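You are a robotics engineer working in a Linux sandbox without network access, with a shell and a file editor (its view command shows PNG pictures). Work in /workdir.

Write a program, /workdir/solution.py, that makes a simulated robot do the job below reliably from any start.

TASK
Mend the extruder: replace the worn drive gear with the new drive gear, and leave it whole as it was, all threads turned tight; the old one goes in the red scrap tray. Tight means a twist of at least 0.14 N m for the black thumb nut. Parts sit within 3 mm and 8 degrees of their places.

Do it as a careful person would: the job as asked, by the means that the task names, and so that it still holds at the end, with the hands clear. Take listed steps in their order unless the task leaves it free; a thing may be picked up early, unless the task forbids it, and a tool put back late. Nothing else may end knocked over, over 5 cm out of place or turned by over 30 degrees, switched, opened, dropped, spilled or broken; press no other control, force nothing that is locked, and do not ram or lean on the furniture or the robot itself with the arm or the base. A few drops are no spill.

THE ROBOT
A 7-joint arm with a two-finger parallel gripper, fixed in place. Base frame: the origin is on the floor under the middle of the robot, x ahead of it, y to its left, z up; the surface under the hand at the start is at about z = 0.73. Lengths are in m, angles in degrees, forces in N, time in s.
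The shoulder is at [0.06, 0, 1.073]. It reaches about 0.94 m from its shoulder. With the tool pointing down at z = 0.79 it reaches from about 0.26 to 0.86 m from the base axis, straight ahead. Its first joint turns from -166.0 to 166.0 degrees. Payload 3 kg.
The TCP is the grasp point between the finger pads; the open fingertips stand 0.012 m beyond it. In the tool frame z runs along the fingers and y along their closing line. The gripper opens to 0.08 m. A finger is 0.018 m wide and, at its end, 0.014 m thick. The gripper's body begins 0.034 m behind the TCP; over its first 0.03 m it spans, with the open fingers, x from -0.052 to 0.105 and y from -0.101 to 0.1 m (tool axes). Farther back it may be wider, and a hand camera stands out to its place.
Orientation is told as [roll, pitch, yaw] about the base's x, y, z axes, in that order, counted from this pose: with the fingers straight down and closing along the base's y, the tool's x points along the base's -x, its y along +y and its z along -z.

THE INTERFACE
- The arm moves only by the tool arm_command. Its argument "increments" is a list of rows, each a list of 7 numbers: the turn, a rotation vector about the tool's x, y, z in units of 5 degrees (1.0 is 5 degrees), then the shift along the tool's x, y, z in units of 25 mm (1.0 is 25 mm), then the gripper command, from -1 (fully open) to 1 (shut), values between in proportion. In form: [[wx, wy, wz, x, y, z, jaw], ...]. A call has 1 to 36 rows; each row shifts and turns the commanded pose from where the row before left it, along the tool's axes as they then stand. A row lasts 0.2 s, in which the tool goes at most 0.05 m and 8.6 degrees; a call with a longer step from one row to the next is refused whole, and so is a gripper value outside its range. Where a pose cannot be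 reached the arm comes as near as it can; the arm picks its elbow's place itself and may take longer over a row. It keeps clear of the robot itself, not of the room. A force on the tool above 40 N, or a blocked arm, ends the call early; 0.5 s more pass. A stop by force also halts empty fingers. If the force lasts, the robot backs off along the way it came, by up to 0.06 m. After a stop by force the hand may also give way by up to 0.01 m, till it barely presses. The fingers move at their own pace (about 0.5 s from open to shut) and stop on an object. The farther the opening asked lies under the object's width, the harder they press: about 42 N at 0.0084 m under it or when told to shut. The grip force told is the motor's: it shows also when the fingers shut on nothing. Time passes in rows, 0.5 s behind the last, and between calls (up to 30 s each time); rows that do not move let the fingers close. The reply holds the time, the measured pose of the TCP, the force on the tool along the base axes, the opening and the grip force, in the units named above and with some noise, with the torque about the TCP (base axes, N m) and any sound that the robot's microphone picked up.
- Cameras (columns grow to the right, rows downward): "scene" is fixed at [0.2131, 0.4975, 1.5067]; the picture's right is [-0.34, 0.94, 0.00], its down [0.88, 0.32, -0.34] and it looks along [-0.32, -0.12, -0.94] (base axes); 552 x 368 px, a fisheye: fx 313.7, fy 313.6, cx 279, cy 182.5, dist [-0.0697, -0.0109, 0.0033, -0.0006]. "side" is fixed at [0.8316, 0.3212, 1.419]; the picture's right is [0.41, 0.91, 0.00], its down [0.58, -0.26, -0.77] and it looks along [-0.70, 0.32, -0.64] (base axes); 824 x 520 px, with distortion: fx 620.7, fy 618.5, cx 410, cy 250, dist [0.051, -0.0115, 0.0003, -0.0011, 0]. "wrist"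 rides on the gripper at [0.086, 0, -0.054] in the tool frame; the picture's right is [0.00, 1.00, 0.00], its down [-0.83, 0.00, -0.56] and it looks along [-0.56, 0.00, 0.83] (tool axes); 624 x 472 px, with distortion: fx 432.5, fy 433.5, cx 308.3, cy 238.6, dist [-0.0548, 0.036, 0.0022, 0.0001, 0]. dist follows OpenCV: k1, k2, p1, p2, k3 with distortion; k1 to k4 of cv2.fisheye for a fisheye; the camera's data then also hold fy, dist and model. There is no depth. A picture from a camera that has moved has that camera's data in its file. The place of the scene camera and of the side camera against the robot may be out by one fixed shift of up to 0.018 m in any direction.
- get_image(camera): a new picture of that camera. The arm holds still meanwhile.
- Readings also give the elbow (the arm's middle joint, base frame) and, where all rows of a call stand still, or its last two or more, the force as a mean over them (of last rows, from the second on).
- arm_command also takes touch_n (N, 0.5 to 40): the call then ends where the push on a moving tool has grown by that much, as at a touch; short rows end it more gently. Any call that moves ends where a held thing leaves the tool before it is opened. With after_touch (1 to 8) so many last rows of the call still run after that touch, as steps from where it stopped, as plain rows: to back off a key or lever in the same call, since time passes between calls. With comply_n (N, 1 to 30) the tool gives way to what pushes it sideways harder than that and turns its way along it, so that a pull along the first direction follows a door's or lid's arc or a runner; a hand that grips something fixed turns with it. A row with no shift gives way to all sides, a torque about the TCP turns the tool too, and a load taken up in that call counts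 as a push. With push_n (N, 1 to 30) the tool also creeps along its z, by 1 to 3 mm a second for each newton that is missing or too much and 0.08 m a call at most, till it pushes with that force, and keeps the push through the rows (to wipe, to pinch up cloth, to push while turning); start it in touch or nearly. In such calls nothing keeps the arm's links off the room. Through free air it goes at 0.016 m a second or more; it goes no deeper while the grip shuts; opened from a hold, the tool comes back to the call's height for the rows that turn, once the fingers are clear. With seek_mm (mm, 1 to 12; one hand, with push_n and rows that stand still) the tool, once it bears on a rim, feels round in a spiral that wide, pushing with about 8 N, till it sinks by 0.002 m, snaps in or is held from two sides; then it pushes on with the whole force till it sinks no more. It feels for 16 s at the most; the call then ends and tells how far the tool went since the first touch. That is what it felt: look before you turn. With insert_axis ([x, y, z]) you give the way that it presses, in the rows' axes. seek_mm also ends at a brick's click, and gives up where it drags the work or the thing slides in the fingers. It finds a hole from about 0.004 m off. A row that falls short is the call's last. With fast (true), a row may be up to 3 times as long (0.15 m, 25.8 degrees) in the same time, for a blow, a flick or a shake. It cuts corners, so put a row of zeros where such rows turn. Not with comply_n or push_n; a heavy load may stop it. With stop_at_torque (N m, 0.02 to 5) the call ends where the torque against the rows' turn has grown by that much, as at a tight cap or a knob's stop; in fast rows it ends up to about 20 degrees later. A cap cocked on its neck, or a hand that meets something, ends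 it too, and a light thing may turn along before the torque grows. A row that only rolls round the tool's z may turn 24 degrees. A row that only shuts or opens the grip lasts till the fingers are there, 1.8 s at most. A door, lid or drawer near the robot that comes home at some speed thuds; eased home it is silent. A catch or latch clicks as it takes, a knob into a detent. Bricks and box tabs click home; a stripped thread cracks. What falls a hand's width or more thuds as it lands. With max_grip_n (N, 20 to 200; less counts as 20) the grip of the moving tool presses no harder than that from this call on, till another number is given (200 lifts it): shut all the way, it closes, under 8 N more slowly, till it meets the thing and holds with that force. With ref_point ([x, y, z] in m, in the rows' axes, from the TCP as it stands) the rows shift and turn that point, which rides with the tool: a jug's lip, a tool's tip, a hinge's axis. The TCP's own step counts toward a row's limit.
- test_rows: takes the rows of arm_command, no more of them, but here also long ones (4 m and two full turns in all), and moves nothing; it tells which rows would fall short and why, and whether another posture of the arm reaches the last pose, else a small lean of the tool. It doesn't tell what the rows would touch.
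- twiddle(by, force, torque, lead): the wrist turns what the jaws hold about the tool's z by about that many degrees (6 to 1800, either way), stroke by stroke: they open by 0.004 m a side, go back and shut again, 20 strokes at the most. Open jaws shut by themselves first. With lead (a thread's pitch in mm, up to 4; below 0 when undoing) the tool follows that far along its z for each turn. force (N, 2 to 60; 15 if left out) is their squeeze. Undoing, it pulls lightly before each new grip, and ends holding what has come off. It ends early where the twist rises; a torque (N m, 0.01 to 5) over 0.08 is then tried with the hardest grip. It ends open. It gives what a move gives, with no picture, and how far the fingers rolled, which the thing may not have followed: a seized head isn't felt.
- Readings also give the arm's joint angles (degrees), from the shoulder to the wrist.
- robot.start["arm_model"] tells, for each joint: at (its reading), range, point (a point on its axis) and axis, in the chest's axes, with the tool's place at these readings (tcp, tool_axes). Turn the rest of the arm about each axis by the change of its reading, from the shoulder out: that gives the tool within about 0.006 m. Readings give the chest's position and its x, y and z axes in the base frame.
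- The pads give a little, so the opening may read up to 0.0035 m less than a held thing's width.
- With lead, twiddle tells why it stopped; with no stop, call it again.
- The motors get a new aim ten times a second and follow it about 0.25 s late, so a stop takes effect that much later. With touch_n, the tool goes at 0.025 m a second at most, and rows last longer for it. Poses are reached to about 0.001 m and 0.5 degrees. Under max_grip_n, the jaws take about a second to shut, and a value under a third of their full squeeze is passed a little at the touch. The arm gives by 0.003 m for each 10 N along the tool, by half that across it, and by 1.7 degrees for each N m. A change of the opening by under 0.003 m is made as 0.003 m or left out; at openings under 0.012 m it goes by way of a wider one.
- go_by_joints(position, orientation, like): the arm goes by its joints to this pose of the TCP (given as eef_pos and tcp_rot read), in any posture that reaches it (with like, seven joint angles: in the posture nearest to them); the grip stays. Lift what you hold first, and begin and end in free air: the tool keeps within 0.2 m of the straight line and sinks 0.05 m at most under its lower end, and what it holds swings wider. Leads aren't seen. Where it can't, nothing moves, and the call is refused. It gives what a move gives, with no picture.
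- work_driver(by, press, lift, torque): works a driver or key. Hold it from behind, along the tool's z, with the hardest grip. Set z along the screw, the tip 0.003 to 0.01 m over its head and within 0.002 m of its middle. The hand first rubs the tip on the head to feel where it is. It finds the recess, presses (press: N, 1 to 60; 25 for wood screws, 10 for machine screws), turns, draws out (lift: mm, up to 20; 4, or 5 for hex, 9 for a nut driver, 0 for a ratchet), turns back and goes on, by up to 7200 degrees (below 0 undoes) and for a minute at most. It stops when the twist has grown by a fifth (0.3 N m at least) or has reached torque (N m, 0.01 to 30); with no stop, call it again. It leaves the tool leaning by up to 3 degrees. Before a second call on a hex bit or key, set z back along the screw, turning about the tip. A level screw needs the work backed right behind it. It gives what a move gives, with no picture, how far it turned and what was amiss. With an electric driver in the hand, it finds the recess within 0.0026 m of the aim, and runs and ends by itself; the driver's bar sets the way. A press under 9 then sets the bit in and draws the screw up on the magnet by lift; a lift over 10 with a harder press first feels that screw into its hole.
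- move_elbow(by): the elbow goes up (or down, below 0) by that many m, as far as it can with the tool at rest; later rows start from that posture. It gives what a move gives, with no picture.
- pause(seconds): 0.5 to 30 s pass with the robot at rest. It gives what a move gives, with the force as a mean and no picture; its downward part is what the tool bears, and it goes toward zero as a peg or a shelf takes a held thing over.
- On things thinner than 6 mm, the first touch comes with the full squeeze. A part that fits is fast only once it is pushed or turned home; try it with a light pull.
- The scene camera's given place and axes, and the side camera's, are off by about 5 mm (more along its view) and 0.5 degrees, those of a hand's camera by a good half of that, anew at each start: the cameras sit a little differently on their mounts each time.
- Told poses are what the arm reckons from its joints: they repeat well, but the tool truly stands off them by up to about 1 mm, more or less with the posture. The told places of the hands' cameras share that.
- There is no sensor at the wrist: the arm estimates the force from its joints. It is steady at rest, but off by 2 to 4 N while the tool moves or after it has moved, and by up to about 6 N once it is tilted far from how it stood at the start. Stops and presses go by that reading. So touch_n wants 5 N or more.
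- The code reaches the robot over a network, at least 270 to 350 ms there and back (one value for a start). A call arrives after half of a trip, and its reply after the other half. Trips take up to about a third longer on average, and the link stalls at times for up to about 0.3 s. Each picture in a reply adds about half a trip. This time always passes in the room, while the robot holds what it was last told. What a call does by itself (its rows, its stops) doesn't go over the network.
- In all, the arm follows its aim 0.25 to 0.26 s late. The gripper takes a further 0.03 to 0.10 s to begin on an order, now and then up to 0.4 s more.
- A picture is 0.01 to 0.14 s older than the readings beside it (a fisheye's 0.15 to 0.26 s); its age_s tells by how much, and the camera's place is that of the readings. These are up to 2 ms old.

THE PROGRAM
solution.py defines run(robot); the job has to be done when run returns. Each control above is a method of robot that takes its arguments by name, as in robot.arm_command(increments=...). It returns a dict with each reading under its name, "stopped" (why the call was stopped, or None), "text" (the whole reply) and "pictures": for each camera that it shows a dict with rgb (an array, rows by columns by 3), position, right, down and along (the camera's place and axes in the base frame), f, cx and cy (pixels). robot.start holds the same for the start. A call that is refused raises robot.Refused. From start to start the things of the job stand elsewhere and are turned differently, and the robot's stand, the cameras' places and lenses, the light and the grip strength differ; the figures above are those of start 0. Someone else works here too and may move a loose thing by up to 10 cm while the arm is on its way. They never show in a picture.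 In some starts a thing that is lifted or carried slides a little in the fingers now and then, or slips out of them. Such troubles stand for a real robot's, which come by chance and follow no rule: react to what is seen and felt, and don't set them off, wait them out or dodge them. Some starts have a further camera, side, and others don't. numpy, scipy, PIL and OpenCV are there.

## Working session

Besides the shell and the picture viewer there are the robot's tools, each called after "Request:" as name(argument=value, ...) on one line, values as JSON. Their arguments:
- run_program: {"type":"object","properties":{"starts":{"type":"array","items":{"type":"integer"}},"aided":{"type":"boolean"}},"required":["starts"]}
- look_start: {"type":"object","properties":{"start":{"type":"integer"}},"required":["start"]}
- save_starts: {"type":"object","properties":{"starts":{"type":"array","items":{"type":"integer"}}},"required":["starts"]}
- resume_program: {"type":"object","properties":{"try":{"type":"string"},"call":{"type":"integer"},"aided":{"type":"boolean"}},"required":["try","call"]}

Start 0 reads:
time: 0.0
eef_pos: [-0.0527, 0.4112, 1.0999]
tcp_rot: [0.0, 0.0, -0.1]
ft_force: [0.2, 0.3, 0.0]
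wrist_torque: [-0.02, 0.01, 0.0]
gripper_width: 0.08
grip_force: 0.1
joint angles: [72.9, -25.8, 29.2, 137.4, 13.5, 66.1, 94.1]
elbow: [0.0, -0.058, 1.3889]
chest position: [-0.0001, -0.0, 1.0729]
chest axes: [[1.0, 0.0, 0.0], [0.0, 1.0, 0.0], [0.0, 0.0, 1.0]]
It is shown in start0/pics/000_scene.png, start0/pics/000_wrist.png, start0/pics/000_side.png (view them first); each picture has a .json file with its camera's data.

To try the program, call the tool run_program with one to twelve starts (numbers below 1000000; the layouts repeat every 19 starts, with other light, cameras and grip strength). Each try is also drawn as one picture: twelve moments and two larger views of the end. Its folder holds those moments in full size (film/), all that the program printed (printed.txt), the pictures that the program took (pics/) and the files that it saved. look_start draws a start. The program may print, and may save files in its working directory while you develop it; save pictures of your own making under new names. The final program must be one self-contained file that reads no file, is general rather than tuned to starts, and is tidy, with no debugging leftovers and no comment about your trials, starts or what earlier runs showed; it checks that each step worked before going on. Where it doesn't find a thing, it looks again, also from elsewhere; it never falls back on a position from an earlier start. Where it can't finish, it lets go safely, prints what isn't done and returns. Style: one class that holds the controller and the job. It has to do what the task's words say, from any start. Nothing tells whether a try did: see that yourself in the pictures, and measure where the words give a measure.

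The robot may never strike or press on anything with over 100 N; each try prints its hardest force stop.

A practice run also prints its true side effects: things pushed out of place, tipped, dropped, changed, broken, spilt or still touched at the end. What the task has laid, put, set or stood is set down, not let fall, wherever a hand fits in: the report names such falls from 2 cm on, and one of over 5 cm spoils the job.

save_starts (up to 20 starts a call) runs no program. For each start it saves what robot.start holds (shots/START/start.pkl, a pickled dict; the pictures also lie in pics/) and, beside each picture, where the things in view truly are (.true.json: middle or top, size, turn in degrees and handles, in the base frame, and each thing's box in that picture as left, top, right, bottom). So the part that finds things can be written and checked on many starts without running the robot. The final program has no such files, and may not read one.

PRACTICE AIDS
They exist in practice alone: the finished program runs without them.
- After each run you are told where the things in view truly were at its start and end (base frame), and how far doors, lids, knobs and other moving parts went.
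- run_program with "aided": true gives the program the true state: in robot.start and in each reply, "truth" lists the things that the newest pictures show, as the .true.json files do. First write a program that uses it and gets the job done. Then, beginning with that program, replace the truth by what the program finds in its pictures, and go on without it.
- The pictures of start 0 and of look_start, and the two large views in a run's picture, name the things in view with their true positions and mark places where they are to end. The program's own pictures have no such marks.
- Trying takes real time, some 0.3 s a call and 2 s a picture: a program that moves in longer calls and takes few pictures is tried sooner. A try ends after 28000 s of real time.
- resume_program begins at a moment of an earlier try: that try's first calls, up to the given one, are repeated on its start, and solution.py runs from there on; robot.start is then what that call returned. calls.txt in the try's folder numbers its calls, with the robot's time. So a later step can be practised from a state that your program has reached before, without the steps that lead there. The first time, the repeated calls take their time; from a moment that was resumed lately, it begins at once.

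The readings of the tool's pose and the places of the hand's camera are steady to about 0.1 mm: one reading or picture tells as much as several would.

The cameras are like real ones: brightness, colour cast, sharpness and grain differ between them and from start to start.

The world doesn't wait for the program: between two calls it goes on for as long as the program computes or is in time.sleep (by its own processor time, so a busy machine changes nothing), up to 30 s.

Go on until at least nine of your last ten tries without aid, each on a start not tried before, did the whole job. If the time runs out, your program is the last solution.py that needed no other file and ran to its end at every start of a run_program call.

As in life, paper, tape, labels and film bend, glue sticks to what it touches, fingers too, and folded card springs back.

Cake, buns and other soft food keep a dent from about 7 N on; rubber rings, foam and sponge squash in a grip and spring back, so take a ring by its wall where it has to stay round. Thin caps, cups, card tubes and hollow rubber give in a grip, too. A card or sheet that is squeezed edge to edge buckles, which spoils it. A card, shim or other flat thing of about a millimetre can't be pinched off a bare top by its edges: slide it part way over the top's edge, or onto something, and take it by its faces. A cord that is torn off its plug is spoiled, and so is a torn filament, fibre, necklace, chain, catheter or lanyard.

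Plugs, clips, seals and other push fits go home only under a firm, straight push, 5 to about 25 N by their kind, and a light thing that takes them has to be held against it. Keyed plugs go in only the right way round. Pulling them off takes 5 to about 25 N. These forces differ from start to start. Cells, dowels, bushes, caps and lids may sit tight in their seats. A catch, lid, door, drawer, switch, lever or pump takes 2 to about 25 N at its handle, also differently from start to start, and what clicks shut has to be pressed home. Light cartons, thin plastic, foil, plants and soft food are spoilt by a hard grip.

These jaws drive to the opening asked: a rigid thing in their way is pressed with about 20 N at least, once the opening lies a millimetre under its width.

```bash
cd /workdir; ls -laR . | head -50; cat start0/pics/*.json; nproc; python3 -c "import cv2,scipy,numpy;print(cv2.__version__,scipy.__version__,numpy.__version__)"; pip list 2>/dev/null
```

```text
.:
total 16
drwxr-xr-x  4 agent agent 4096 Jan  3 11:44 .
drwxr-xr-x 22 root  root  4096 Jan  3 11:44 ..
drwxr-xr-x  2 agent agent 4096 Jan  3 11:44 pics
drwxr-xr-x  3 agent agent 4096 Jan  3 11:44 start0

./pics:
total 8
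drwxr-xr-x 2 agent agent 4096 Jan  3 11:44 .
drwxr-xr-x 4 agent agent 4096 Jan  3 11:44 ..

./start0:
total 12
drwxr-xr-x 3 agent agent 4096 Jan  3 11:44 .
drwxr-xr-x 4 agent agent 4096 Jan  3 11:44 ..
drwxr-xr-x 2 agent agent 4096 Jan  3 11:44 pics

./start0/pics:
total 1376
drwxr-xr-x 2 agent agent   4096 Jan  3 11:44 .
drwxr-xr-x 3 agent agent   4096 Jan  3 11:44 ..
-rw-r--r-- 1 agent agent    276 Jan  1  1970 000_scene.json
-rw-r--r-- 1 agent agent 353029 Jan  1  1970 000_scene.png
-rw-r--r-- 1 agent agent    273 Jan  1  1970 000_side.json
-rw-r--r-- 1 agent agent 650903 Jan  1  1970 000_side.png
-rw-r--r-- 1 agent agent    275 Jan  1  1970 000_wrist.json
-rw-r--r-- 1 agent agent 377291 Jan  1  1970 000_wrist.png
{"position": [0.2131, 0.4975, 1.5067], "right": [-0.3414, 0.9399, 0.0], "down": [0.8844, 0.3212, -0.3387], "along": [-0.3183, -0.1156, -0.9409], "f": 313.7, "cx": 279.0, "cy": 182.5, "fy": 313.6, "dist": [-0.0697, -0.0109, 0.0033, -0.0006], "model": "fisheye", "age_s": 0.225}{"position": [0.8316, 0.3212, 1.419], "right": [0.4139, 0.9103, 0.0], "down": [0.581, -0.2641, -0.7699], "along": [-0.7008, 0.3186, -0.6382], "f": 620.7, "cx": 410.0, "cy": 250.0, "fy": 618.5, "dist": [0.051, -0.0115, 0.0003, -0.0011, 0], "model": "radial", "age_s": 0.092}{"position": [-0.1391, 0.4106, 1.1531], "right": [0.0018, 1.0, -0.0003], "down": [0.8272, -0.0014, 0.5619], "along": [0.5619, -0.0013, -0.8272], "f": 432.5, "cx": 308.3, "cy": 238.6, "fy": 433.5, "dist": [-0.0548, 0.036, 0.0022, 0.0001, 0], "model": "radial", "age_s": 0.031}2
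4.12.0 1.16.1 2.3.5
```

View /workdir/start0/pics/000_scene.png

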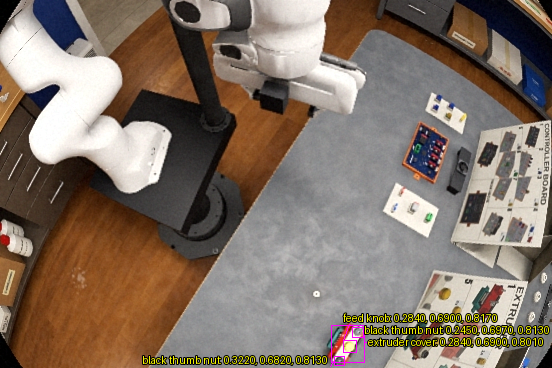

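View /workdir/start0/pics/000_wrist.png

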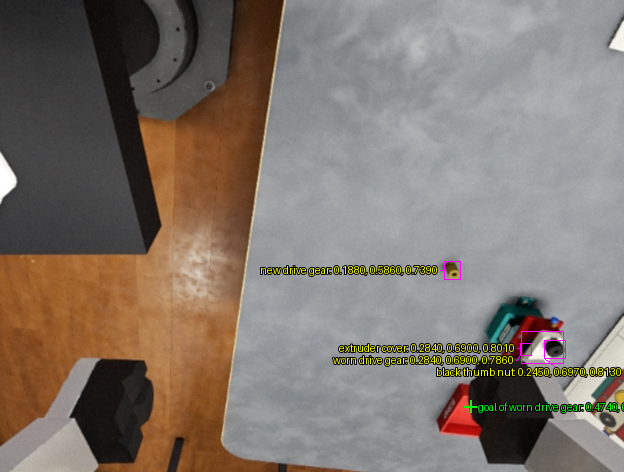

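View /workdir/start0/pics/000_side.png

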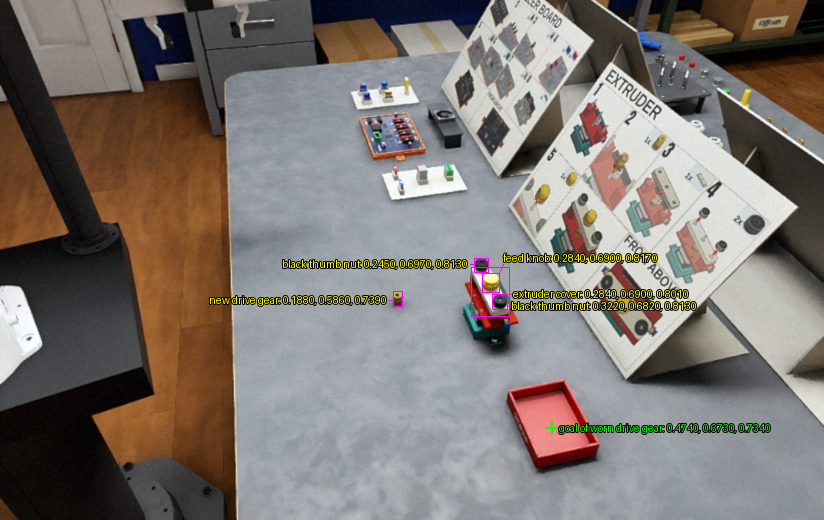

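Request:
save_starts(starts=[0,1,2,3,4,5,6,7,8,9,10,11,12,13,14,15,16,17,18])

```text
shots/0: start.pkl, pics/000_scene.true.json, pics/000_wrist.true.json, pics/000_side.true.json
shots/1: start.pkl, pics/000_scene.true.json, pics/000_wrist.true.json, pics/000_side.true.json
shots/2: start.pkl, pics/000_scene.true.json, pics/000_wrist.true.json, pics/000_side.true.json
shots/3: start.pkl, pics/000_scene.true.json, pics/000_wrist.true.json, pics/000_side.true.json
shots/4: start.pkl, pics/000_scene.true.json, pics/000_wrist.true.json, pics/000_side.true.json
shots/5: start.pkl, pics/000_scene.true.json, pics/000_wrist.true.json, pics/000_side.true.json
shots/6: start.pkl, pics/000_scene.true.json, pics/000_wrist.true.json, pics/000_side.true.json
shots/7: start.pkl, pics/000_scene.true.json, pics/000_wrist.true.json, pics/000_side.true.json
shots/8: start.pkl, pics/000_scene.true.json, pics/000_wrist.true.json, pics/000_side.true.json
shots/9: start.pkl, pics/000_scene.true.json, pics/000_wrist.true.json, pics/000_side.true.json
shots/10: start.pkl, pics/000_scene.true.json, pics/000_wrist.true.json, pics/000_side.true.json
shots/11: start.pkl, pics/000_scene.true.json, pics/000_wrist.true.json, pics/000_side.true.json
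shots/12: start.pkl, pics/000_scene.true.json, pics/000_wrist.true.json, pics/000_side.true.json
shots/13: start.pkl, pics/000_scene.true.json, pics/000_wrist.true.json, pics/000_side.true.json
shots/14: start.pkl, pics/000_scene.true.json, pics/000_wrist.true.json, pics/000_side.true.json
shots/15: start.pkl, pics/000_scene.true.json, pics/000_wrist.true.json, pics/000_side.true.json
shots/16: start.pkl, pics/000_scene.true.json, pics/000_wrist.true.json, pics/000_side.true.json
shots/17: start.pkl, pics/000_scene.true.json, pics/000_wrist.true.json, pics/000_side.true.json
shots/18: start.pkl, pics/000_scene.true.json, pics/000_wrist.true.json, pics/000_side.true.json
```

```bash
cd /workdir; ls shots/0/pics; cat shots/0/pics/000_side.true.json; echo; python3 -c "
import pickle
d=pickle.load(open('shots/0/start.pkl','rb'))
for k,v in d.items():
    if k=='pictures':
        for c,p in v.items(): print(c,{a:(b if a!='rgb' else b.shape) for a,b in p.items()})
    else: print(k,':',v)
"
```

```text
000_scene.json
000_scene.png
000_scene.true.json
000_side.json
000_side.png
000_side.true.json
000_wrist.json
000_wrist.png
000_wrist.true.json
{"time_s": 0.0, "things": [{"name": "new drive gear", "centre": [0.188, 0.586, 0.739], "size": [0.014, 0.014, 0.019], "yaw": -101.0, "tilt": 0, "foot_top_z": [0.73, 0.749], "box": [393, 291, 402, 306]}, {"name": "extruder cover", "centre": [0.284, 0.69, 0.801], "size": [0.096, 0.026, 0.009], "yaw": -11.0, "tilt": 0, "foot_top_z": [0.797, 0.806], "box": [471, 267, 509, 316]}, {"name": "black thumb nut", "centre": [0.245, 0.697, 0.813], "size": [0.02, 0.02, 0.014], "yaw": -11.0, "tilt": 0, "foot_top_z": [0.806, 0.82], "box": [474, 258, 488, 272]}, {"name": "black thumb nut", "centre": [0.322, 0.682, 0.813], "size": [0.02, 0.02, 0.014],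 "yaw": -11.0, "tilt": 0, "foot_top_z": [0.806, 0.82], "box": [492, 294, 507, 309]}, {"name": "feed knob", "centre": [0.284, 0.69, 0.817], "size": [0.024, 0.024, 0.017], "yaw": -11.0, "tilt": 0, "foot_top_z": [0.808, 0.825], "box": [482, 273, 499, 292]}, {"name": "worn drive gear", "centre": [0.284, 0.69, 0.786], "size": [0.014, 0.014, 0.019], "yaw": -11.0, "tilt": 0, "foot_top_z": [0.777, 0.796]}, {"name": "red scrap tray", "top": [0.474, 0.673, 0.734], "size": [0.092, 0.072], "yaw": -11.0}]}
stopped : None
text : time: 0.0
eef_pos: [-0.0527, 0.4112, 1.0999]
tcp_rot: [0.0, 0.0, -0.1]
ft_force: [0.2, 0.3, 0.0]
wrist_torque: [-0.02, 0.01, 0.0]
gripper_width: 0.08
grip_force: 0.1
joint angles: [72.9, -25.8, 29.2, 137.4, 13.5, 66.1, 94.1]
elbow: [0.0, -0.058, 1.3889]
chest position: [-0.0001, -0.0, 1.0729]
chest axes: [[1.0, 0.0, 0.0], [0.0, 1.0, 0.0], [0.0, 0.0, 1.0]]
time : 0.0
eef_pos : [-0.0527, 0.4112, 1.0999]
tcp_rot : [0.0, 0.0, -0.1]
ft_force : [0.2, 0.3, 0.0]
wrist_torque : [-0.02, 0.01, 0.0]
gripper_width : 0.08
grip_force : 0.1
joint angles : [72.9, -25.8, 29.2, 137.4, 13.5, 66.1, 94.1]
elbow : [0.0, -0.058, 1.3889]
chest position : [-0.0001, -0.0, 1.0729]
chest axes : [[1.0, 0.0, 0.0], [0.0, 1.0, 0.0], [0.0, 0.0, 1.0]]
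scene {'position': array([0.2131, 0.4975, 1.5067]), 'right': array([-0.3414,  0.9399,  0.    ]), 'down': array([ 0.8844,  0.3212, -0.3387]), 'along': array([-0.3183, -0.1156, -0.9409]), 'f': 313.7, 'cx': 279.0, 'cy': 182.5, 'fy': 313.6, 'dist': array([-0.0697, -0.0109,  0.0033, -0.0006]), 'model': 'fisheye', 'age_s': 0.225, 'rgb': (368, 552, 3)}
wrist {'position': array([-0.1391,  0.4106,  1.1531]), 'right': array([ 1.8e-03,  1.0e+00, -3.0e-04]), 'down': array([ 0.8272, -0.0014,  0.5619]), 'along': array([ 0.5619, -0.0013, -0.8272]), 'f': 432.5, 'cx': 308.3, 'cy': 238.6, 'fy': 433.5, 'dist': array([-0.0548,  0.036 ,  0.0022,  0.0001,  0.    ]), 'model': 'radial', 'age_s': 0.031, 'rgb': (472, 624, 3)}
side {'position': array([0.8316, 0.3212, 1.419 ]), 'right': array([0.4139, 0.9103, 0.    ]), 'down': array([ 0.581 , -0.2641, -0.7699]), 'along': array([-0.7008,  0.3186, -0.6382]), 'f': 620.7, 'cx': 410.0, 'cy': 250.0, 'fy': 618.5, 'dist': array([ 0.051 , -0.0115,  0.0003, -0.0011,  0.    ]), 'model': 'radial', 'age_s': 0.092, 'rgb': (520, 824, 3)}
arm_model : {'at': [72.88, -25.85, 29.22, 137.37, 13.46, 66.14, 94.12], 'range': [[-164.0, 164.0], [-99.0, 99.0], [-164.0, 164.0], [6.0, 174.0], [-164.0, 164.0], [-33.0, 179.0], [-209.0, 119.0]], 'point': [[0.06, 0.0, 0.0], [0.06, 0.0, 0.0], [0.0195, -0.1317, 0.2844], [0.0, -0.0579, 0.3158], [-0.0464, 0.3234, 0.2339], [-0.0464, 0.3234, 0.2339], [-0.0526, 0.4112, 0.1269]], 'axis': [[0.0, 0.0, 1.0], [-0.9557, 0.2943, 0.0], [-0.1283, -0.4167, 0.8999], [-0.9634, -0.163, -0.2128], [-0.065, 0.9123, -0.4044], [-0.9975, -0.071, 0.0], [0.0, 0.0, -1.0]], 'slides': [False, False, False, False, False, False, False], 'tcp': [-0.0526, 0.4112, 0.0269], 'tool_axes': [[-1.0, 0.0009, 0.0], [0.0009, 1.0, 0.0], [0.0, 0.0, -1.0]]}
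```

```bash
cd /workdir; python3 -c "
import pickle,json,glob
for s in range(19):
    d=pickle.load(open(f'shots/{s}/start.pkl','rb'))
    print('==',s,d['eef_pos'],d['tcp_rot'],d.get('chest position',d.get('chest_position')),{c:(p['rgb'].shape[:2],[round(x,2) for x in p['position']]) for c,p in d['pictures'].items()})
    seen={}
    for f in glob.glob(f'shots/{s}/pics/*.true.json'):
        t=json.load(open(f))
        t=t if isinstance(t,list) else t.get('things',t)
        for o in t:
            seen.setdefault(json.dumps({k:v for k,v in o.items() if k!='box'}),[]).append(f.split('_')[-1][:-10])
    for k,v in sorted(seen.items()): print('  ',k,v)
" | head -150
```

```text
== 0 [-0.0527, 0.4112, 1.0999] [0.0, 0.0, -0.1] [-0.0001, -0.0, 1.0729] {'scene': ((368, 552), [np.float64(0.21), np.float64(0.5), np.float64(1.51)]), 'wrist': ((472, 624), [np.float64(-0.14), np.float64(0.41), np.float64(1.15)]), 'side': ((520, 824), [np.float64(0.83), np.float64(0.32), np.float64(1.42)])}
   {"name": "black thumb nut", "centre": [0.245, 0.697, 0.813], "size": [0.02, 0.02, 0.014], "yaw": -11.0, "tilt": 0, "foot_top_z": [0.806, 0.82]} ['wrist', 'side', 'scene']
   {"name": "black thumb nut", "centre": [0.322, 0.682, 0.813], "size": [0.02, 0.02, 0.014], "yaw": -11.0, "tilt": 0, "foot_top_z": [0.806, 0.82]} ['wrist', 'side', 'scene']
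   {"name": "extruder cover", "centre": [0.284, 0.69, 0.801], "size": [0.096, 0.026, 0.009], "yaw": -11.0, "tilt": 0, "foot_top_z": [0.797, 0.806]} ['wrist', 'side', 'scene']
   {"name": "feed knob", "centre": [0.284, 0.69, 0.817], "size": [0.024, 0.024, 0.017], "yaw": -11.0, "tilt": 0, "foot_top_z": [0.808, 0.825]} ['wrist', 'side', 'scene']
   {"name": "new drive gear", "centre": [0.188, 0.586, 0.739], "size": [0.014, 0.014, 0.019], "yaw": -101.0, "tilt": 0, "foot_top_z": [0.73, 0.749]} ['wrist', 'side', 'scene']
   {"name": "red scrap tray", "top": [0.474, 0.673, 0.734], "size": [0.092, 0.072], "yaw": -11.0} ['wrist', 'side', 'scene']
   {"name": "worn drive gear", "centre": [0.284, 0.69, 0.786], "size": [0.014, 0.014, 0.019], "yaw": -11.0, "tilt": 0, "foot_top_z": [0.777, 0.796]} ['wrist', 'side', 'scene']
== 1 [0.2002, 0.4893, 1.1118] [0.0, 0.0, 0.0] [0.0, 0.0, 1.0731] {'scene': ((368, 552), [np.float64(0.41), np.float64(-0.63), np.float64(1.53)]), 'wrist': ((472, 624), [np.float64(0.11), np.float64(0.49), np.float64(1.16)]), 'side': ((520, 824), [np.float64(0.83), np.float64(0.33), np.float64(1.33)])}
   {"name": "black thumb nut", "centre": [0.281, 0.729, 0.813], "size": [0.02, 0.02, 0.014], "yaw": -9.0, "tilt": 0, "foot_top_z": [0.806, 0.82]} ['wrist', 'side', 'scene']
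   {"name": "black thumb nut", "centre": [0.358, 0.717, 0.813], "size": [0.02, 0.02, 0.014], "yaw": -9.0, "tilt": 0, "foot_top_z": [0.806, 0.82]} ['wrist', 'side', 'scene']
   {"name": "extruder cover", "centre": [0.319, 0.723, 0.801], "size": [0.096, 0.026, 0.009], "yaw": -9.0, "tilt": 0, "foot_top_z": [0.797, 0.806]} ['wrist', 'side', 'scene']
   {"name": "feed knob", "centre": [0.319, 0.723, 0.817], "size": [0.024, 0.024, 0.017], "yaw": -9.0, "tilt": 0, "foot_top_z": [0.808, 0.825]} ['wrist', 'side', 'scene']
   {"name": "new drive gear", "centre": [0.232, 0.69, 0.739], "size": [0.014, 0.014, 0.019], "yaw": 121.0, "tilt": 0, "foot_top_z": [0.73, 0.749]} ['wrist', 'side', 'scene']
   {"name": "red scrap tray", "top": [0.424, 0.743, 0.734], "size": [0.092, 0.072], "yaw": -133.0} ['wrist', 'side', 'scene']
   {"name": "worn drive gear", "centre": [0.319, 0.723, 0.786], "size": [0.014, 0.014, 0.019], "yaw": -9.0, "tilt": 0, "foot_top_z": [0.777, 0.796]} ['wrist', 'side', 'scene']
== 2 [0.2288, 0.429, 1.0347] [0.0, 0.0, 0.0] [0.0, -0.0001, 1.0732] {'scene': ((368, 552), [np.float64(0.06), np.float64(0.51), np.float64(1.36)]), 'wrist': ((472, 624), [np.float64(0.14), np.float64(0.43), np.float64(1.09)]), 'side': ((520, 824), [np.float64(-0.49), np.float64(0.34), np.float64(1.37)])}
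   {"name": "black thumb nut", "centre": [0.013, 0.721, 0.813], "size": [0.02, 0.02, 0.014], "yaw": 10.0, "tilt": 0, "foot_top_z": [0.806, 0.82]} ['wrist', 'side', 'scene']
   {"name": "black thumb nut", "centre": [0.09, 0.735, 0.813], "size": [0.02, 0.02, 0.014], "yaw": 10.0, "tilt": 0, "foot_top_z": [0.806, 0.82]} ['wrist', 'side', 'scene']
   {"name": "extruder cover", "centre": [0.051, 0.728, 0.801], "size": [0.096, 0.026, 0.009], "yaw": 10.0, "tilt": 0, "foot_top_z": [0.797, 0.806]} ['wrist', 'side', 'scene']
   {"name": "feed knob", "centre": [0.051, 0.728, 0.817], "size": [0.024, 0.024, 0.017], "yaw": 10.0, "tilt": 0, "foot_top_z": [0.808, 0.825]} ['wrist', 'side', 'scene']
   {"name": "new drive gear", "centre": [0.0, 0.648, 0.739], "size": [0.014, 0.014, 0.019], "yaw": -39.0, "tilt": 0, "foot_top_z": [0.73, 0.749]} ['wrist', 'side', 'scene']
   {"name": "red scrap tray", "top": [0.174, 0.779, 0.734], "size": [0.092, 0.072], "yaw": -107.0} ['wrist', 'side', 'scene']
== 3 [0.4033, 0.2696, 1.0498] [0.0, 0.0, 0.0] [-0.0, -0.0, 1.0731] {'scene': ((368, 552), [np.float64(0.06), np.float64(0.65), np.float64(1.51)]), 'wrist': ((472, 624), [np.float64(0.32), np.float64(0.27), np.float64(1.1)]), 'side': ((520, 824), [np.float64(-0.27), np.float64(0.12), np.float64(1.36)])}
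   {"name": "black thumb nut", "centre": [0.212, 0.679, 0.813], "size": [0.02, 0.02, 0.014], "yaw": -5.0, "tilt": 0, "foot_top_z": [0.806, 0.82]} ['wrist', 'side', 'scene']
   {"name": "black thumb nut", "centre": [0.29, 0.672, 0.813], "size": [0.02, 0.02, 0.014], "yaw": -5.0, "tilt": 0, "foot_top_z": [0.806, 0.82]} ['wrist', 'side', 'scene']
   {"name": "extruder cover", "centre": [0.251, 0.675, 0.801], "size": [0.096, 0.026, 0.009], "yaw": -5.0, "tilt": 0, "foot_top_z": [0.797, 0.806]} ['wrist', 'side', 'scene']
   {"name": "feed knob", "centre": [0.251, 0.675, 0.817], "size": [0.024, 0.024, 0.017], "yaw": -5.0, "tilt": 0, "foot_top_z": [0.808, 0.825]} ['wrist', 'side', 'scene']
   {"name": "new drive gear", "centre": [0.04, 0.678, 0.739], "size": [0.014, 0.014, 0.019], "yaw": 26.0, "tilt": 0, "foot_top_z": [0.73, 0.749]} ['wrist', 'side', 'scene']
   {"name": "red scrap tray", "top": [0.18, 0.582, 0.734], "size": [0.092, 0.072], "yaw": 176.0} ['wrist', 'side', 'scene']
   {"name": "worn drive gear", "centre": [0.251, 0.675, 0.786], "size": [0.014, 0.014, 0.019], "yaw": -5.0, "tilt": 0, "foot_top_z": [0.777, 0.796]} ['wrist', 'side', 'scene']
== 4 [0.3634, -0.1022, 1.0568] [0.0, 0.0, 0.0] [-0.0, -0.0, 1.073] {'scene': ((368, 552), [np.float64(0.24), np.float64(0.64), np.float64(1.36)]), 'wrist': ((472, 624), [np.float64(0.28), np.float64(-0.1), np.float64(1.11)]), 'side': ((520, 824), [np.float64(0.19), np.float64(-0.81), np.float64(1.41)])}
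   {"name": "black thumb nut", "centre": [0.527, -0.434, 0.813], "size": [0.02, 0.02, 0.014], "yaw": -99.0, "tilt": 0, "foot_top_z": [0.806, 0.82]} ['wrist', 'side', 'scene']
   {"name": "black thumb nut", "centre": [0.539, -0.357, 0.813], "size": [0.02, 0.02, 0.014], "yaw": -99.0, "tilt": 0, "foot_top_z": [0.806, 0.82]} ['wrist', 'side', 'scene']
   {"name": "blue fuse", "centre": [0.546, -0.029, 0.749], "size": [0.019, 0.005, 0.019], "yaw": -99.0, "tilt": 0, "foot_top_z": [0.74, 0.759]} ['wrist', 'side', 'scene']
   {"name": "extruder cover", "centre": [0.533, -0.396, 0.801], "size": [0.096, 0.026, 0.009], "yaw": -99.0, "tilt": 0, "foot_top_z": [0.797, 0.806]} ['wrist', 'side', 'scene']
   {"name": "feed knob", "centre": [0.533, -0.396, 0.817], "size": [0.024, 0.024, 0.017], "yaw": -99.0, "tilt": 0, "foot_top_z": [0.808, 0.825]} ['wrist', 'side', 'scene']
   {"name": "fuse holder", "centre": [0.601, -0.012, 0.738], "size": [0.092, 0.15, 0.016], "yaw": -99.0, "tilt": 0, "foot_top_z": [0.73, 0.746]} ['wrist', 'side', 'scene']
   {"name": "green terminal plug", "centre": [0.651, -0.02, 0.748], "size": [0.021, 0.014, 0.022], "yaw": -99.0, "tilt": 0, "foot_top_z": [0.737, 0.759]} ['wrist', 'side', 'scene']
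   {"name": "grey relay", "centre": [0.598, -0.011, 0.753], "size": [0.022, 0.016, 0.03], "yaw": -99.0, "tilt": 0, "foot_top_z": [0.738, 0.768]} ['wrist', 'side', 'scene']
   {"name": "new drive gear", "centre": [0.59, -0.374, 0.739], "size": [0.014, 0.014, 0.019], "yaw": -28.0, "tilt": 0, "foot_top_z": [0.73, 0.749]} ['wrist', 'side', 'scene']
   {"name": "red fuse", "centre": [0.554, 0.023, 0.749], "size": [0.019, 0.005, 0.019], "yaw": -99.0, "tilt": 0, "foot_top_z": [0.74, 0.759]} ['wrist', 'side', 'scene']
   {"name": "red scrap tray", "centre": [0.432, -0.403, 0.742], "size": [0.1, 0.08, 0.024], "yaw": -110.0, "tilt": 0, "foot_top_z": [0.73, 0.754]} ['wrist', 'side', 'scene']
   {"name": "red scrap tray", "top": [0.432, -0.403, 0.734], "size": [0.092, 0.072], "yaw": -110.0} ['wrist', 'side', 'scene']
   {"name": "worn drive gear", "centre": [0.533, -0.396, 0.786], "size": [0.014, 0.014, 0.019], "yaw": -99.0, "tilt": 0, "foot_top_z": [0.777, 0.796]} ['wrist', 'side', 'scene']
== 5 [0.1957, 0.339, 1.0146] [0.1, -0.2, 0.1] [0.0, -0.0001, 1.0731] {'scene': ((368, 552), [np.float64(0.21), np.float64(0.65), np.float64(1.35)]), 'wrist': ((472, 624), [np.float64(0.11), np.float64(0.34), np.float64(1.07)]), 'side': ((520, 824), [np.float64(-0.35), np.float64(0.38), np.float64(1.35)])}
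   {"name": "black thumb nut", "centre": [0.122, 0.728, 0.813], "size": [0.02, 0.02, 0.014], "yaw": 8.0, "tilt": 0, "foot_top_z": [0.806, 0.82]} ['wrist', 'side', 'scene']
   {"name": "black thumb nut", "centre": [0.199, 0.739, 0.813], "size": [0.02, 0.02, 0.014], "yaw": 8.0, "tilt": 0, "foot_top_z": [0.806, 0.82]} ['wrist', 'side', 'scene']
   {"name": "extruder cover", "centre": [0.16, 0.733, 0.801], "size": [0.096, 0.026, 0.009], "yaw": 8.0, "tilt": 0, "foot_top_z": [0.797, 0.806]} ['wrist', 'side', 'scene']
   {"name": "feed knob", "centre": [0.16, 0.733, 0.817], "size": [0.024, 0.024, 0.017], "yaw": 8.0, "tilt": 0, "foot_top_z": [0.808, 0.825]} ['wrist', 'side', 'scene']
   {"name": "new drive gear", "centre": [0.137, 0.541, 0.739], "size": [0.014, 0.014, 0.019], "yaw": 173.0, "tilt": 0, "foot_top_z": [0.73, 0.749]} ['wrist', 'side', 'scene']
   {"name": "red scrap tray", "centre": [0.256, 0.671, 0.742], "size": [0.1, 0.08, 0.024], "yaw": 62.0, "tilt": 0, "foot_top_z": [0.73, 0.754]} ['wrist', 'side', 'scene']
   {"name": "red scrap tray", "top": [0.256, 0.671, 0.734], "size": [0.092, 0.072], "yaw": 62.0} ['wrist', 'side', 'scene']
== 6 [0.0174, 0.3763, 1.1061] [0.0, 0.0, -0.1] [-0.0001, -0.0001, 1.0729] {'scene': ((368, 552), [np.float64(0.21), np.float64(0.51), np.float64(1.51)]), 'wrist': ((472, 624), [np.float64(-0.07), np.float64(0.38), np.float64(1.16)]), 'side': ((520, 824), [np.float64(0.78), np.float64(0.38), np.float64(1.37)])}
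   {"name": "black thumb nut", "centre": [0.039, 0.731, 0.813], "size": [0.02, 0.02, 0.014], "yaw": 9.0, "tilt": 0, "foot_top_z": [0.806, 0.82]} ['wrist', 'side', 'scene']
   {"name": "black thumb nut", "centre": [0.116, 0.744, 0.813], "size": [0.02, 0.02, 0.014], "yaw": 9.0, "tilt": 0, "foot_top_z": [0.806, 0.82]} ['wrist', 'side', 'scene']
   {"name": "extruder cover", "centre": [0.077, 0.737, 0.801], "size": [0.096, 0.026, 0.009], "yaw": 9.0, "tilt": 0, "foot_top_z": [0.797, 0.806]} ['wrist', 'side', 'scene']
   {"name": "feed knob", "centre": [0.077, 0.737, 0.817], "size": [0.024, 0.024, 0.017], "yaw": 9.0, "tilt": 0, "foot_top_z": [0.808, 0.825]} ['wrist', 'side', 'scene']
   {"name": "new drive gear", "centre": [0.184, 0.721, 0.739], "size": [0.014, 0.014, 0.019], "yaw": 88.0, "tilt": 0, "foot_top_z": [0.73, 0.749]} ['wrist', 'side', 'scene']
   {"name": "red scrap tray", "top": [0.086, 0.631, 0.734], "size": [0.092, 0.072], "yaw": 53.0} ['wrist', 'side', 'scene']
   {"name": "worn drive gear", "centre": [0.077, 0.737, 0.786], "size": [0.014, 0.014, 0.019], "yaw": 9.0, "tilt": 0, "foot_top_z": [0.777, 0.796]} ['wrist', 'side', 'scene']
== 7 [-0.0388, 0.4941, 1.0853] [0.1, 0.0, 0.0] [0.0001, 0.0001, 1.0729] {'scene': ((368, 552), [np.float64(0.22), np.float64(0.65), np.float64(1.35)]), 'wrist': ((472, 624), [np.float64(-0.13), np.float64(0.49), np.float64(1.14)]), 'side': ((520, 824), [np.float64(0.71), np.float64(0.43), np.float64(1.45)])}
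   {"name": "black thumb nut", "centre": [0.151, 0.742, 0.813], "size": [0.02, 0.02, 0.014], "yaw": -1.0, "tilt": 0, "foot_top_z": [0.806, 0.82]} ['wrist', 'side', 'scene']
   {"name": "black thumb nut", "centre": [0.229, 0.74, 0.813], "size": [0.02, 0.02, 0.014], "yaw": -1.0, "tilt": 0, "foot_top_z": [0.806, 0.82]} ['wrist', 'side', 'scene']
   {"name": "blue fuse", "centre": [-0.175, 0.702, 0.749], "size": [0.019, 0.005, 0.019], "yaw": -1.0, "tilt": 0, "foot_top_z": [0.74, 0.759]} ['wrist', 'side', 'scene']
   {"name": "extruder cover", "centre": [0.19, 0.741, 0.801], "size": [0.096, 0.026, 0.009], "yaw": -1.0, "tilt": 0, "foot_top_z": [0.797, 0.806]} ['wrist', 'side', 'scene']
   {"name": "feed knob", "centre": [0.19, 0.741, 0.817], "size": [0.024, 0.024, 0.017], "yaw": -1.0, "tilt": 0, "foot_top_z": [0.808, 0.825]} ['wrist', 'side', 'scene']
   {"name": "grey relay", "centre": [-0.2, 0.751, 0.753], "size": [0.022, 0.016, 0.03], "yaw": -1.0, "tilt": 0, "foot_top_z": [0.738, 0.768]} ['wrist', 'side', 'scene']
   {"name": "new drive gear", "centre": [0.029, 0.687, 0.739], "size": [0.014, 0.014, 0.019], "yaw": -155.0, "tilt": 0, "foot_top_z": [0.73, 0.749]} ['wrist', 'side', 'scene']
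   {"name": "red fuse", "centre": [-0.227, 0.703, 0.749], "size": [0.019, 0.005, 0.019], "yaw": -1.0, "tilt": 0, "foot_top_z": [0.74, 0.759]} ['wrist', 'side', 'scene']
   {"name": "red scrap tray", "top": [0.316, 0.761, 0.734], "size": [0.092, 0.072], "yaw": 125.0} ['wrist', 'side', 'scene']
   {"name": "worn drive gear", "centre": [0.19, 0.741, 0.786], "size": [0.014, 0.014, 0.019], "yaw": -1.0, "tilt": 0, "foot_top_z": [0.777, 0.796]} ['wrist', 'side', 'scene']
== 8 [0.0417, 0.4448, 1.0527] [0.0, 0.1, -0.1] [0.0, -0.0, 1.0731] {'scene': ((368, 552), [np.float64(0.4), np.float64(-0.49), np.float64(1.35)]), 'wrist': ((472, 624), [np.float64(-0.04), np.float64(0.44), np.float64(1.11)]), 'side': ((520, 824), [np.float64(0.63), np.float64(0.34), np.float64(1.42)])}
   {"name": "black thumb nut", "centre": [0.134, 0.767, 0.813], "size": [0.02, 0.02, 0.014], "yaw": 1.0, "tilt": 0, "foot_top_z": [0.806, 0.82]} ['wrist', 'side', 'scene']
   {"name": "black thumb nut", "centre": [0.211, 0.769, 0.813], "size": [0.02, 0.02, 0.014], "yaw": 1.0, "tilt": 0, "foot_top_z": [0.806, 0.82]} ['wrist', 'side', 'scene']
   {"name": "extruder cover", "centre": [0.172, 0.768, 0.801], "size": [0.096, 0.026, 0.009], "yaw": 1.0, "tilt": 0, "foot_top_z": [0.797, 0.806]} ['wrist', 'side', 'scene']
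   {"name": "feed knob", "centre": [0.172, 0.768, 0.817], "size": [0.024, 0.024, 0.017], "yaw": 1.0, "tilt": 0, "foot_top_z": [0.808, 0.825]} ['wrist', 'side', 'scene']
   {"name": "new drive gear", "centre": [0.086, 0.712, 0.739], "size": [0.014, 0.014, 0.019], "yaw": -150.0, "tilt": 0, "foot_top_z": [0.73, 0.749]} ['wrist', 'side', 'scene']
   {"name": "red scrap tray", "top": [0.234, 0.838, 0.734], "size": [0.092, 0.072], "yaw": 0.0} ['wrist', 'side', 'scene']
   {"name": "worn drive gear", "centre": [0.172, 0.768, 0.786], "size": [0.014, 0.014, 0.019], "yaw": 1.0, "tilt": 0, "foot_top_z": [0.777, 0.796]} ['wrist', 'side', 'scene']
== 9 [0.0124, 0.3983, 1.0211] [0.0, 0.0, 0.0] [0.0, 0.0002, 1.073] {'scene': ((368, 552), [np.float64(0.41), np.float64(-0.64), np.float64(1.35)]), 'wrist': ((472, 624), [np.float64(-0.07), np.float64(0.4), np.float64(1.07)]), 'side': ((520, 824), [np.float64(0.66), np.float64(0.16), np.float64(1.56)])}
   {"name": "black thumb nut", "centre": [0.226, 0.596, 0.813], "size": [0.02, 0.02, 0.014], "yaw": -4.0, "tilt": 0, "foot_top_z": [0.806, 0.82]} ['wrist', 'side', 'scene']
   {"name": "black thumb nut", "centre": [0.304, 0.591, 0.813], "size": [0.02, 0.02, 0.014], "yaw": -4.0, "tilt": 0, "foot_top_z": [0.806, 0.82]} ['wrist', 'side', 'scene']
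   {"name": "blue fuse", "centre": [-0.101, 0.57, 0.749], "size": [0.019, 0.005, 0.019], "yaw": -4.0, "tilt": 0, "foot_top_z": [0.74, 0.759]} ['wrist', 'side', 'scene']
   {"name": "extruder cover", "centre": [0.265, 0.593, 0.801], "size": [0.096, 0.026, 0.009], "yaw": -4.0, "tilt": 0, "foot_top_z": [0.797, 0.806]} ['wrist', 'side', 'scene']
   {"name": "feed knob", "centre": [0.265, 0.593, 0.817], "size": [0.024, 0.024, 0.017], "yaw": -4.0, "tilt": 0, "foot_top_z": [0.808, 0.825]} ['wrist', 'side', 'scene']
   {"name": "fuse holder", "centre": [-0.124, 0.623, 0.738], "size": [0.092, 0.15, 0.016], "yaw": -4.0, "tilt": 0, "foot_top_z": [0.73, 0.746]} ['wrist', 'side', 'scene']
   {"name": "green terminal plug", "centre": [-0.121, 0.673, 0.748], "size": [0.021, 0.014, 0.022], "yaw": -4.0, "tilt": 0, "foot_top_z": [0.737, 0.759]} ['wrist', 'side', 'scene']
   {"name": "grey relay", "centre": [-0.124, 0.619, 0.753], "size": [0.022, 0.016, 0.03], "yaw": -4.0, "tilt": 0, "foot_top_z": [0.738, 0.768]} ['wrist', 'side', 'scene']
   {"name": "new drive gear", "centre": [0.232, 0.476, 0.739], "size": [0.014, 0.014, 0.019], "yaw": 73.0, "tilt": 0, "foot_top_z": [0.73, 0.749]} ['wrist', 'side', 'scene']
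   {"name": "red fuse", "centre": [-0.153, 0.573, 0.749], "size": [0.019, 0.005, 0.019], "yaw": -4.0, "tilt": 0, "foot_top_z": [0.74, 0.759]} ['wrist', 'side', 'scene']
   {"name": "red scrap tray", "top": [0.383, 0.603, 0.734], "size": [0.092, 0.072], "yaw": 175.0} ['wrist', 'side', 'scene']
   {"name": "worn drive gear", "centre": [0.265, 0.593, 0.786], "size": [0.014, 0.014, 0.019], "yaw": -4.0, "tilt": 0, "foot_top_z": [0.777, 0.796]} ['wrist', 'side', 'scene']
== 10 [0.3854, -0.1362, 1.0112] [0.0, 0.0, -0.1] [0.0001, -0.0001, 1.0727] {'scene': ((368, 552), [np.float64(0.41), np.float64(-0.65), np.float64(1.51)]), 'wrist': ((472, 624), [np.float64(0.3), np.float64(-0.14), np.float64(1.06)]), 'side': ((520, 824), [np.float64(0.05), np.float64(-0.73), np.float64(1.37)])}
   {"name": "black thumb nut", "centre": [0.526, -0.402, 0.813], "size": [0.02, 0.02, 0.014], "yaw": -101.0, "tilt": 0, "foot_top_z": [0.806, 0.82]} ['wrist', 'side', 'scene']
   {"name": "black thumb nut", "centre": [0.541, -0.325, 0.813], "size": [0.02, 0.02, 0.014], "yaw": -101.0, "tilt": 0, "foot_top_z": [0.806, 0.82]} ['wrist', 'side', 'scene']
   {"name": "blue fuse", "centre": [0.557, 0.003, 0.749], "size": [0.019, 0.005, 0.019], "yaw": -101.0, "tilt": 0, "foot_top_z": [0.74, 0.759]} ['wrist', 'side', 'scene']
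   {"name": "extruder cover", "centre": [0.534, -0.363, 0.801], "size": [0.096, 0.026, 0.009], "yaw": -101.0, "tilt": 0, "foot_top_z": [0.797, 0.806]} ['wrist', 'side', 'scene']
   {"name": "extruder leaflet", "centre": [0.743, -0.317, 0.863], "size": [0.42, 0.193, 0.265], "yaw": -93.0, "tilt": 0, "foot_top_z": [0.73, 0.995]} ['wrist', 'side', 'scene']
   {"name": "feed knob", "centre": [0.534, -0.363, 0.817], "size": [0.024, 0.024, 0.017], "yaw": -101.0, "tilt": 0, "foot_top_z": [0.808, 0.825]} ['wrist', 'side', 'scene']
   {"name": "fuse holder", "centre": [0.613, 0.018, 0.738], "size": [0.092, 0.15, 0.016], "yaw": -101.0, "tilt": 0, "foot_top_z": [0.73, 0.746]} ['wrist', 'side', 'scene']
   {"name": "green terminal plug", "centre": [0.662, 0.009, 0.748], "size": [0.021, 0.014, 0.022], "yaw": -101.0, "tilt": 0, "foot_top_z": [0.737, 0.759]} ['wrist', 'side', 'scene']
   {"name": "grey relay", "centre": [0.609, 0.019, 0.753], "size": [0.022, 0.016, 0.03], "yaw": -101.0, "tilt": 0, "foot_top_z": [0.738, 0.768]} ['wrist', 'side', 'scene']
   {"name": "new drive gear", "centre": [0.51, -0.18, 0.739], "size": [0.014, 0.014, 0.019], "yaw": -119.0, "tilt": 0, "foot_top_z": [0.73, 0.749]} ['wrist', 'side', 'scene']
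   {"name": "red fuse", "centre": [0.567, 0.054, 0.749], "size": [0.019, 0.005, 0.019], "yaw": -101.0, "tilt": 0, "foot_top_z": [0.74, 0.759]} ['wrist', 'side', 'scene']
   {"name": "red scrap tray", "centre": [0.436, -0.329, 0.742], "size": [0.1, 0.08, 0.024], "yaw": -179.0, "tilt": 0, "foot_top_z": [0.73, 0.754]} ['wrist', 'side', 'scene']
   {"name": "red scrap tray", "top": [0.436, -0.329, 0.734], "size": [0.092, 0.072], "yaw": -179.0} ['wrist', 'side', 'scene']
   {"name": "worn drive gear", "centre": [0.534, -0.363, 0.786], "size": [0.014, 0.014, 0.019], "yaw": -101.0, "tilt": 0, "foot_top_z": [0.777, 0.796]} ['wrist', 'side', 'scene']
== 11 [0.4254, -0.2337, 1.0391] [-0.1, -0.1, 0.0] [-0.0, -0.0002, 1.0729] {'scene': ((368, 552), [np.float64(0.23), np.float64(-0.48), np.float64(1.52)]), 'wrist': ((472, 624), [np.float64(0.34), np.float64(-0.23), np.float64(1.09)]), 'side': ((520, 824), [np.float64(0.1), np.float64(-0.85), np.float64(1.3)])}
   {"name": "black thumb nut", "centre": [0.58, -0.337, 0.813], "size": [0.02, 0.02, 0.014], "yaw": -93.0, "tilt": 0, "foot_top_z": [0.806, 0.82]} ['wrist', 'side', 'scene']
   {"name": "black thumb nut", "centre": [0.584, -0.259, 0.813], "size": [0.02, 0.02, 0.014], "yaw": -93.0, "tilt": 0, "foot_top_z": [0.806, 0.82]} ['wrist', 'side', 'scene']
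   {"name": "blue fuse", "centre": [0.553, 0.067, 0.749], "size": [0.019, 0.005, 0.019], "yaw": -93.0, "tilt": 0, "foot_top_z": [0.74, 0.759]} ['wrist', 'side', 'scene']
   {"name": "extruder cover", "centre": [0.582, -0.298, 0.801], "size": [0.096, 0.026, 0.009], "yaw": -93.0, "tilt": 0, "foot_top_z": [0.797, 0.806]} ['wrist', 'side', 'scene']
   {"name": "extruder leaflet", "centre": [0.8, -0.304, 0.863], "size": [0.42, 0.193, 0.265], "yaw": -86.0, "tilt": 0, "foot_top_z": [0.73, 0.995]} ['wrist', 'side', 'scene']
   {"name": "feed knob", "centre": [0.582, -0.298, 0.817], "size": [0.024, 0.024, 0.017], "yaw": -93.0, "tilt": 0, "foot_top_z": [0.808, 0.825]} ['wrist', 'side', 'scene']
   {"name": "new drive gear", "centre": [0.476, -0.282, 0.739], "size": [0.014, 0.014, 0.019], "yaw": 52.0, "tilt": 0, "foot_top_z": [0.73, 0.749]} ['wrist', 'side', 'scene']
   {"name": "red scrap tray", "centre": [0.579, -0.416, 0.742], "size": [0.1, 0.08, 0.024], "yaw": 29.0, "tilt": 0, "foot_top_z": [0.73, 0.754]} ['wrist', 'side', 'scene']
   {"name": "red scrap tray", "top": [0.579, -0.416, 0.734], "size": [0.092, 0.072], "yaw": 29.0} ['wrist', 'side', 'scene']
   {"name": "worn drive gear", "centre": [0.582, -0.298, 0.786], "size": [0.014, 0.014, 0.019], "yaw": -93.0, "tilt": 0, "foot_top_z": [0.777, 0.796]} ['wrist', 'side', 'scene']
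== 12 [-0.0716, 0.4737, 1.0647] [-0.1, 0.0, 0.1] [-0.0001, -0.0, 1.073] {'scene': ((368, 552), [np.float64(0.22), np.float64(0.64), np.float64(1.35)]), 'wrist': ((472, 624), [np.float64(-0.16), np.float64(0.47), np.float64(1.12)]), 'side': ((520, 824), [np.float64(0.6), np.float64(0.05), np.float64(1.34)])}
   {"name": "black thumb nut", "centre": [0.189, 0.621, 0.813], "size": [0.02, 0.02, 0.014], "yaw": -8.0, "tilt": 0, "foot_top_z": [0.806, 0.82]} ['wrist', 'side', 'scene']
   {"name": "black thumb nut", "centre": [0.266, 0.61, 0.813], "size": [0.02, 0.02, 0.014], "yaw": -8.0, "tilt": 0, "foot_top_z": [0.806, 0.82]} ['wrist', 'side', 'scene']
   {"name": "blue fuse", "centre": [-0.14, 0.619, 0.749], "size": [0.019, 0.005, 0.019], "yaw": -8.0, "tilt": 0, "foot_top_z": [0.74, 0.759]} ['wrist', 'side', 'scene']
   {"name": "extruder cover", "centre": [0.228, 0.615, 0.801], "size": [0.096, 0.026, 0.009], "yaw": -8.0, "tilt": 0, "foot_top_z": [0.797, 0.806]} ['wrist', 'side', 'scene']
   {"name": "feed knob", "centre": [0.228, 0.615, 0.817], "size": [0.024, 0.024, 0.017], "yaw": -8.0, "tilt": 0, "foot_top_z": [0.808, 0.825]} ['wrist', 'side', 'scene']
   {"name": "fuse holder", "centre": [-0.158, 0.674, 0.738], "size": [0.092, 0.15, 0.016], "yaw": -8.0, "tilt": 0, "foot_top_z": [0.73, 0.746]} ['wrist', 'side', 'scene']
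   {"name": "green terminal plug", "centre": [-0.151, 0.724, 0.748], "size": [0.021, 0.014, 0.022], "yaw": -8.0, "tilt": 0, "foot_top_z": [0.737, 0.759]} ['wrist', 'side', 'scene']
   {"name": "grey relay", "centre": [-0.159, 0.67, 0.753], "size": [0.022, 0.016, 0.03], "yaw": -8.0, "tilt": 0, "foot_top_z": [0.738, 0.768]} ['wrist', 'side', 'scene']
   {"name": "new drive gear", "centre": [0.14, 0.634, 0.739], "size": [0.014, 0.014, 0.019], "yaw": 70.0, "tilt": 0, "foot_top_z": [0.73, 0.749]} ['wrist', 'side', 'scene']
   {"name": "red fuse", "centre": [-0.191, 0.626, 0.749], "size": [0.019, 0.005, 0.019], "yaw": -8.0, "tilt": 0, "foot_top_z": [0.74, 0.759]} ['wrist', 'side', 'scene']
   {"name": "red scrap tray", "top": [0.279, 0.529, 0.734], "size": [0.092, 0.072], "yaw": -174.0} ['wrist', 'side', 'scene']
   {"name": "worn drive gear", "centre": [0.228, 0.615, 0.786], "size": [0.014, 0.014, 0.019], "yaw": -8.0, "tilt": 0, "foot_top_z": [0.777, 0.796]} ['wrist', 'side', 'scene']
== 13 [0.1643, 0.4158, 1.0181] [0.0, 0.0, -0.1] [0.0001, -0.0, 1.073] {'scene': ((368, 552), [np.float64(0.22), np.float64(0.65), np.float64(1.35)]), 'wrist': ((472, 624), [np.float64(0.08), np.float64(0.42), np.float64(1.07)]), 'side': ((520, 824), [np.float64(0.63), np.float64(0.13), np.float64(1.39)])}
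   {"name": "black thumb nut", "centre": [0.207, 0.702, 0.813], "size": [0.02, 0.02, 0.014], "yaw": -3.0, "tilt": 0, "foot_top_z": [0.806, 0.82]} ['wrist', 'side', 'scene']
   {"name": "black thumb nut", "centre": [0.285, 0.698, 0.813], "size": [0.02, 0.02, 0.014], "yaw": -3.0, "tilt": 0, "foot_top_z": [0.806, 0.82]} ['wrist', 'side', 'scene']
   {"name": "extruder cover", "centre": [0.246, 0.7, 0.801], "size": [0.096, 0.026, 0.009], "yaw": -3.0, "tilt": 0, "foot_top_z": [0.797, 0.806]} ['wrist', 'side', 'scene']
   {"name": "feed knob", "centre": [0.246, 0.7, 0.817], "size": [0.024, 0.024, 0.017], "yaw": -3.0, "tilt": 0, "foot_top_z": [0.808, 0.825]} ['wrist', 'side', 'scene']
   {"name": "new drive gear", "centre": [0.024, 0.585, 0.739], "size": [0.014, 0.014, 0.019], "yaw": 166.0, "tilt": 0, "foot_top_z": [0.73, 0.749]} ['wrist', 'side', 'scene']
   {"name": "red scrap tray", "centre": [0.339, 0.619, 0.742], "size": [0.1, 0.08, 0.024], "yaw": -168.0, "tilt": 0, "foot_top_z": [0.73, 0.754]} ['wrist', 'side', 'scene']
   {"name": "red scrap tray", "top": [0.339, 0.619, 0.734], "size": [0.092, 0.072], "yaw": -168.0} ['wrist', 'side', 'scene']
   {"name": "worn drive gear", "centre": [0.246, 0.7, 0.786], "size": [0.014, 0.014, 0.019], "yaw": -3.0, "tilt": 0, "foot_top_z": [0.777, 0.796]} ['wrist', 'side', 'scene']
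== 14 [0.2987, 0.4734, 1.1003] [0.0, 0.0, -0.1] [0.0, -0.0001, 1.0731] {'scene': ((368, 552), [np.float64(0.24), np.float64(-0.64), np.float64(1.52)]), 'wrist': ((472, 624), [np.float64(0.21), np.float64(0.47), np.float64(1.15)]), 'side': ((520, 824), [np.float64(0.59), np.float64(0.08), np.float64(1.29)])}
   {"name": "black thumb nut", "centre": [0.202, 0.752, 0.813], "size": [0.02, 0.02, 0.014], "yaw": -8.0, "tilt": 0, "foot_top_z": [0.806, 0.82]} ['wrist', 'side', 'scene']
   {"name": "black thumb nut", "centre": [0.279, 0.74, 0.813], "size": [0.02, 0.02, 0.014], "yaw": -8.0, "tilt": 0, "foot_top_z": [0.806, 0.82]} ['wrist', 'side', 'scene']
   {"name": "extruder cover", "centre": [0.241, 0.746, 0.801], "size": [0.096, 0.026, 0.009], "yaw": -8.0, "tilt": 0, "foot_top_z": [0.797, 0.806]} ['wrist', 'side', 'scene']
   {"name": "feed knob", "centre": [0.241, 0.746, 0.817], "size": [0.024, 0.024, 0.017], "yaw": -8.0, "tilt": 0, "foot_top_z": [0.808, 0.825]} ['wrist', 'side', 'scene']
   {"name": "new drive gear", "centre": [0.317, 0.65, 0.739], "size": [0.014, 0.014, 0.019], "yaw": -140.0, "tilt": 0, "foot_top_z": [0.73, 0.749]} ['wrist', 'side', 'scene']
   {"name": "red scrap tray", "centre": [0.372, 0.721, 0.742], "size": [0.1, 0.08, 0.024], "yaw": 160.0, "tilt": 0, "foot_top_z": [0.73, 0.754]} ['wrist', 'side', 'scene']
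   {"name": "red scrap tray", "top": [0.372, 0.721, 0.734], "size": [0.092, 0.072], "yaw": 160.0} ['wrist', 'side', 'scene']
   {"name": "worn drive gear", "centre": [0.241, 0.746, 0.786], "size": [0.014, 0.014, 0.019], "yaw": -8.0, "tilt": 0, "foot_top_z": [0.777, 0.796]} ['wrist', 'side', 'scene']Exception ignored on flushing sys.stdout:
BrokenPipeError: [Errno 32] Broken pipe
```

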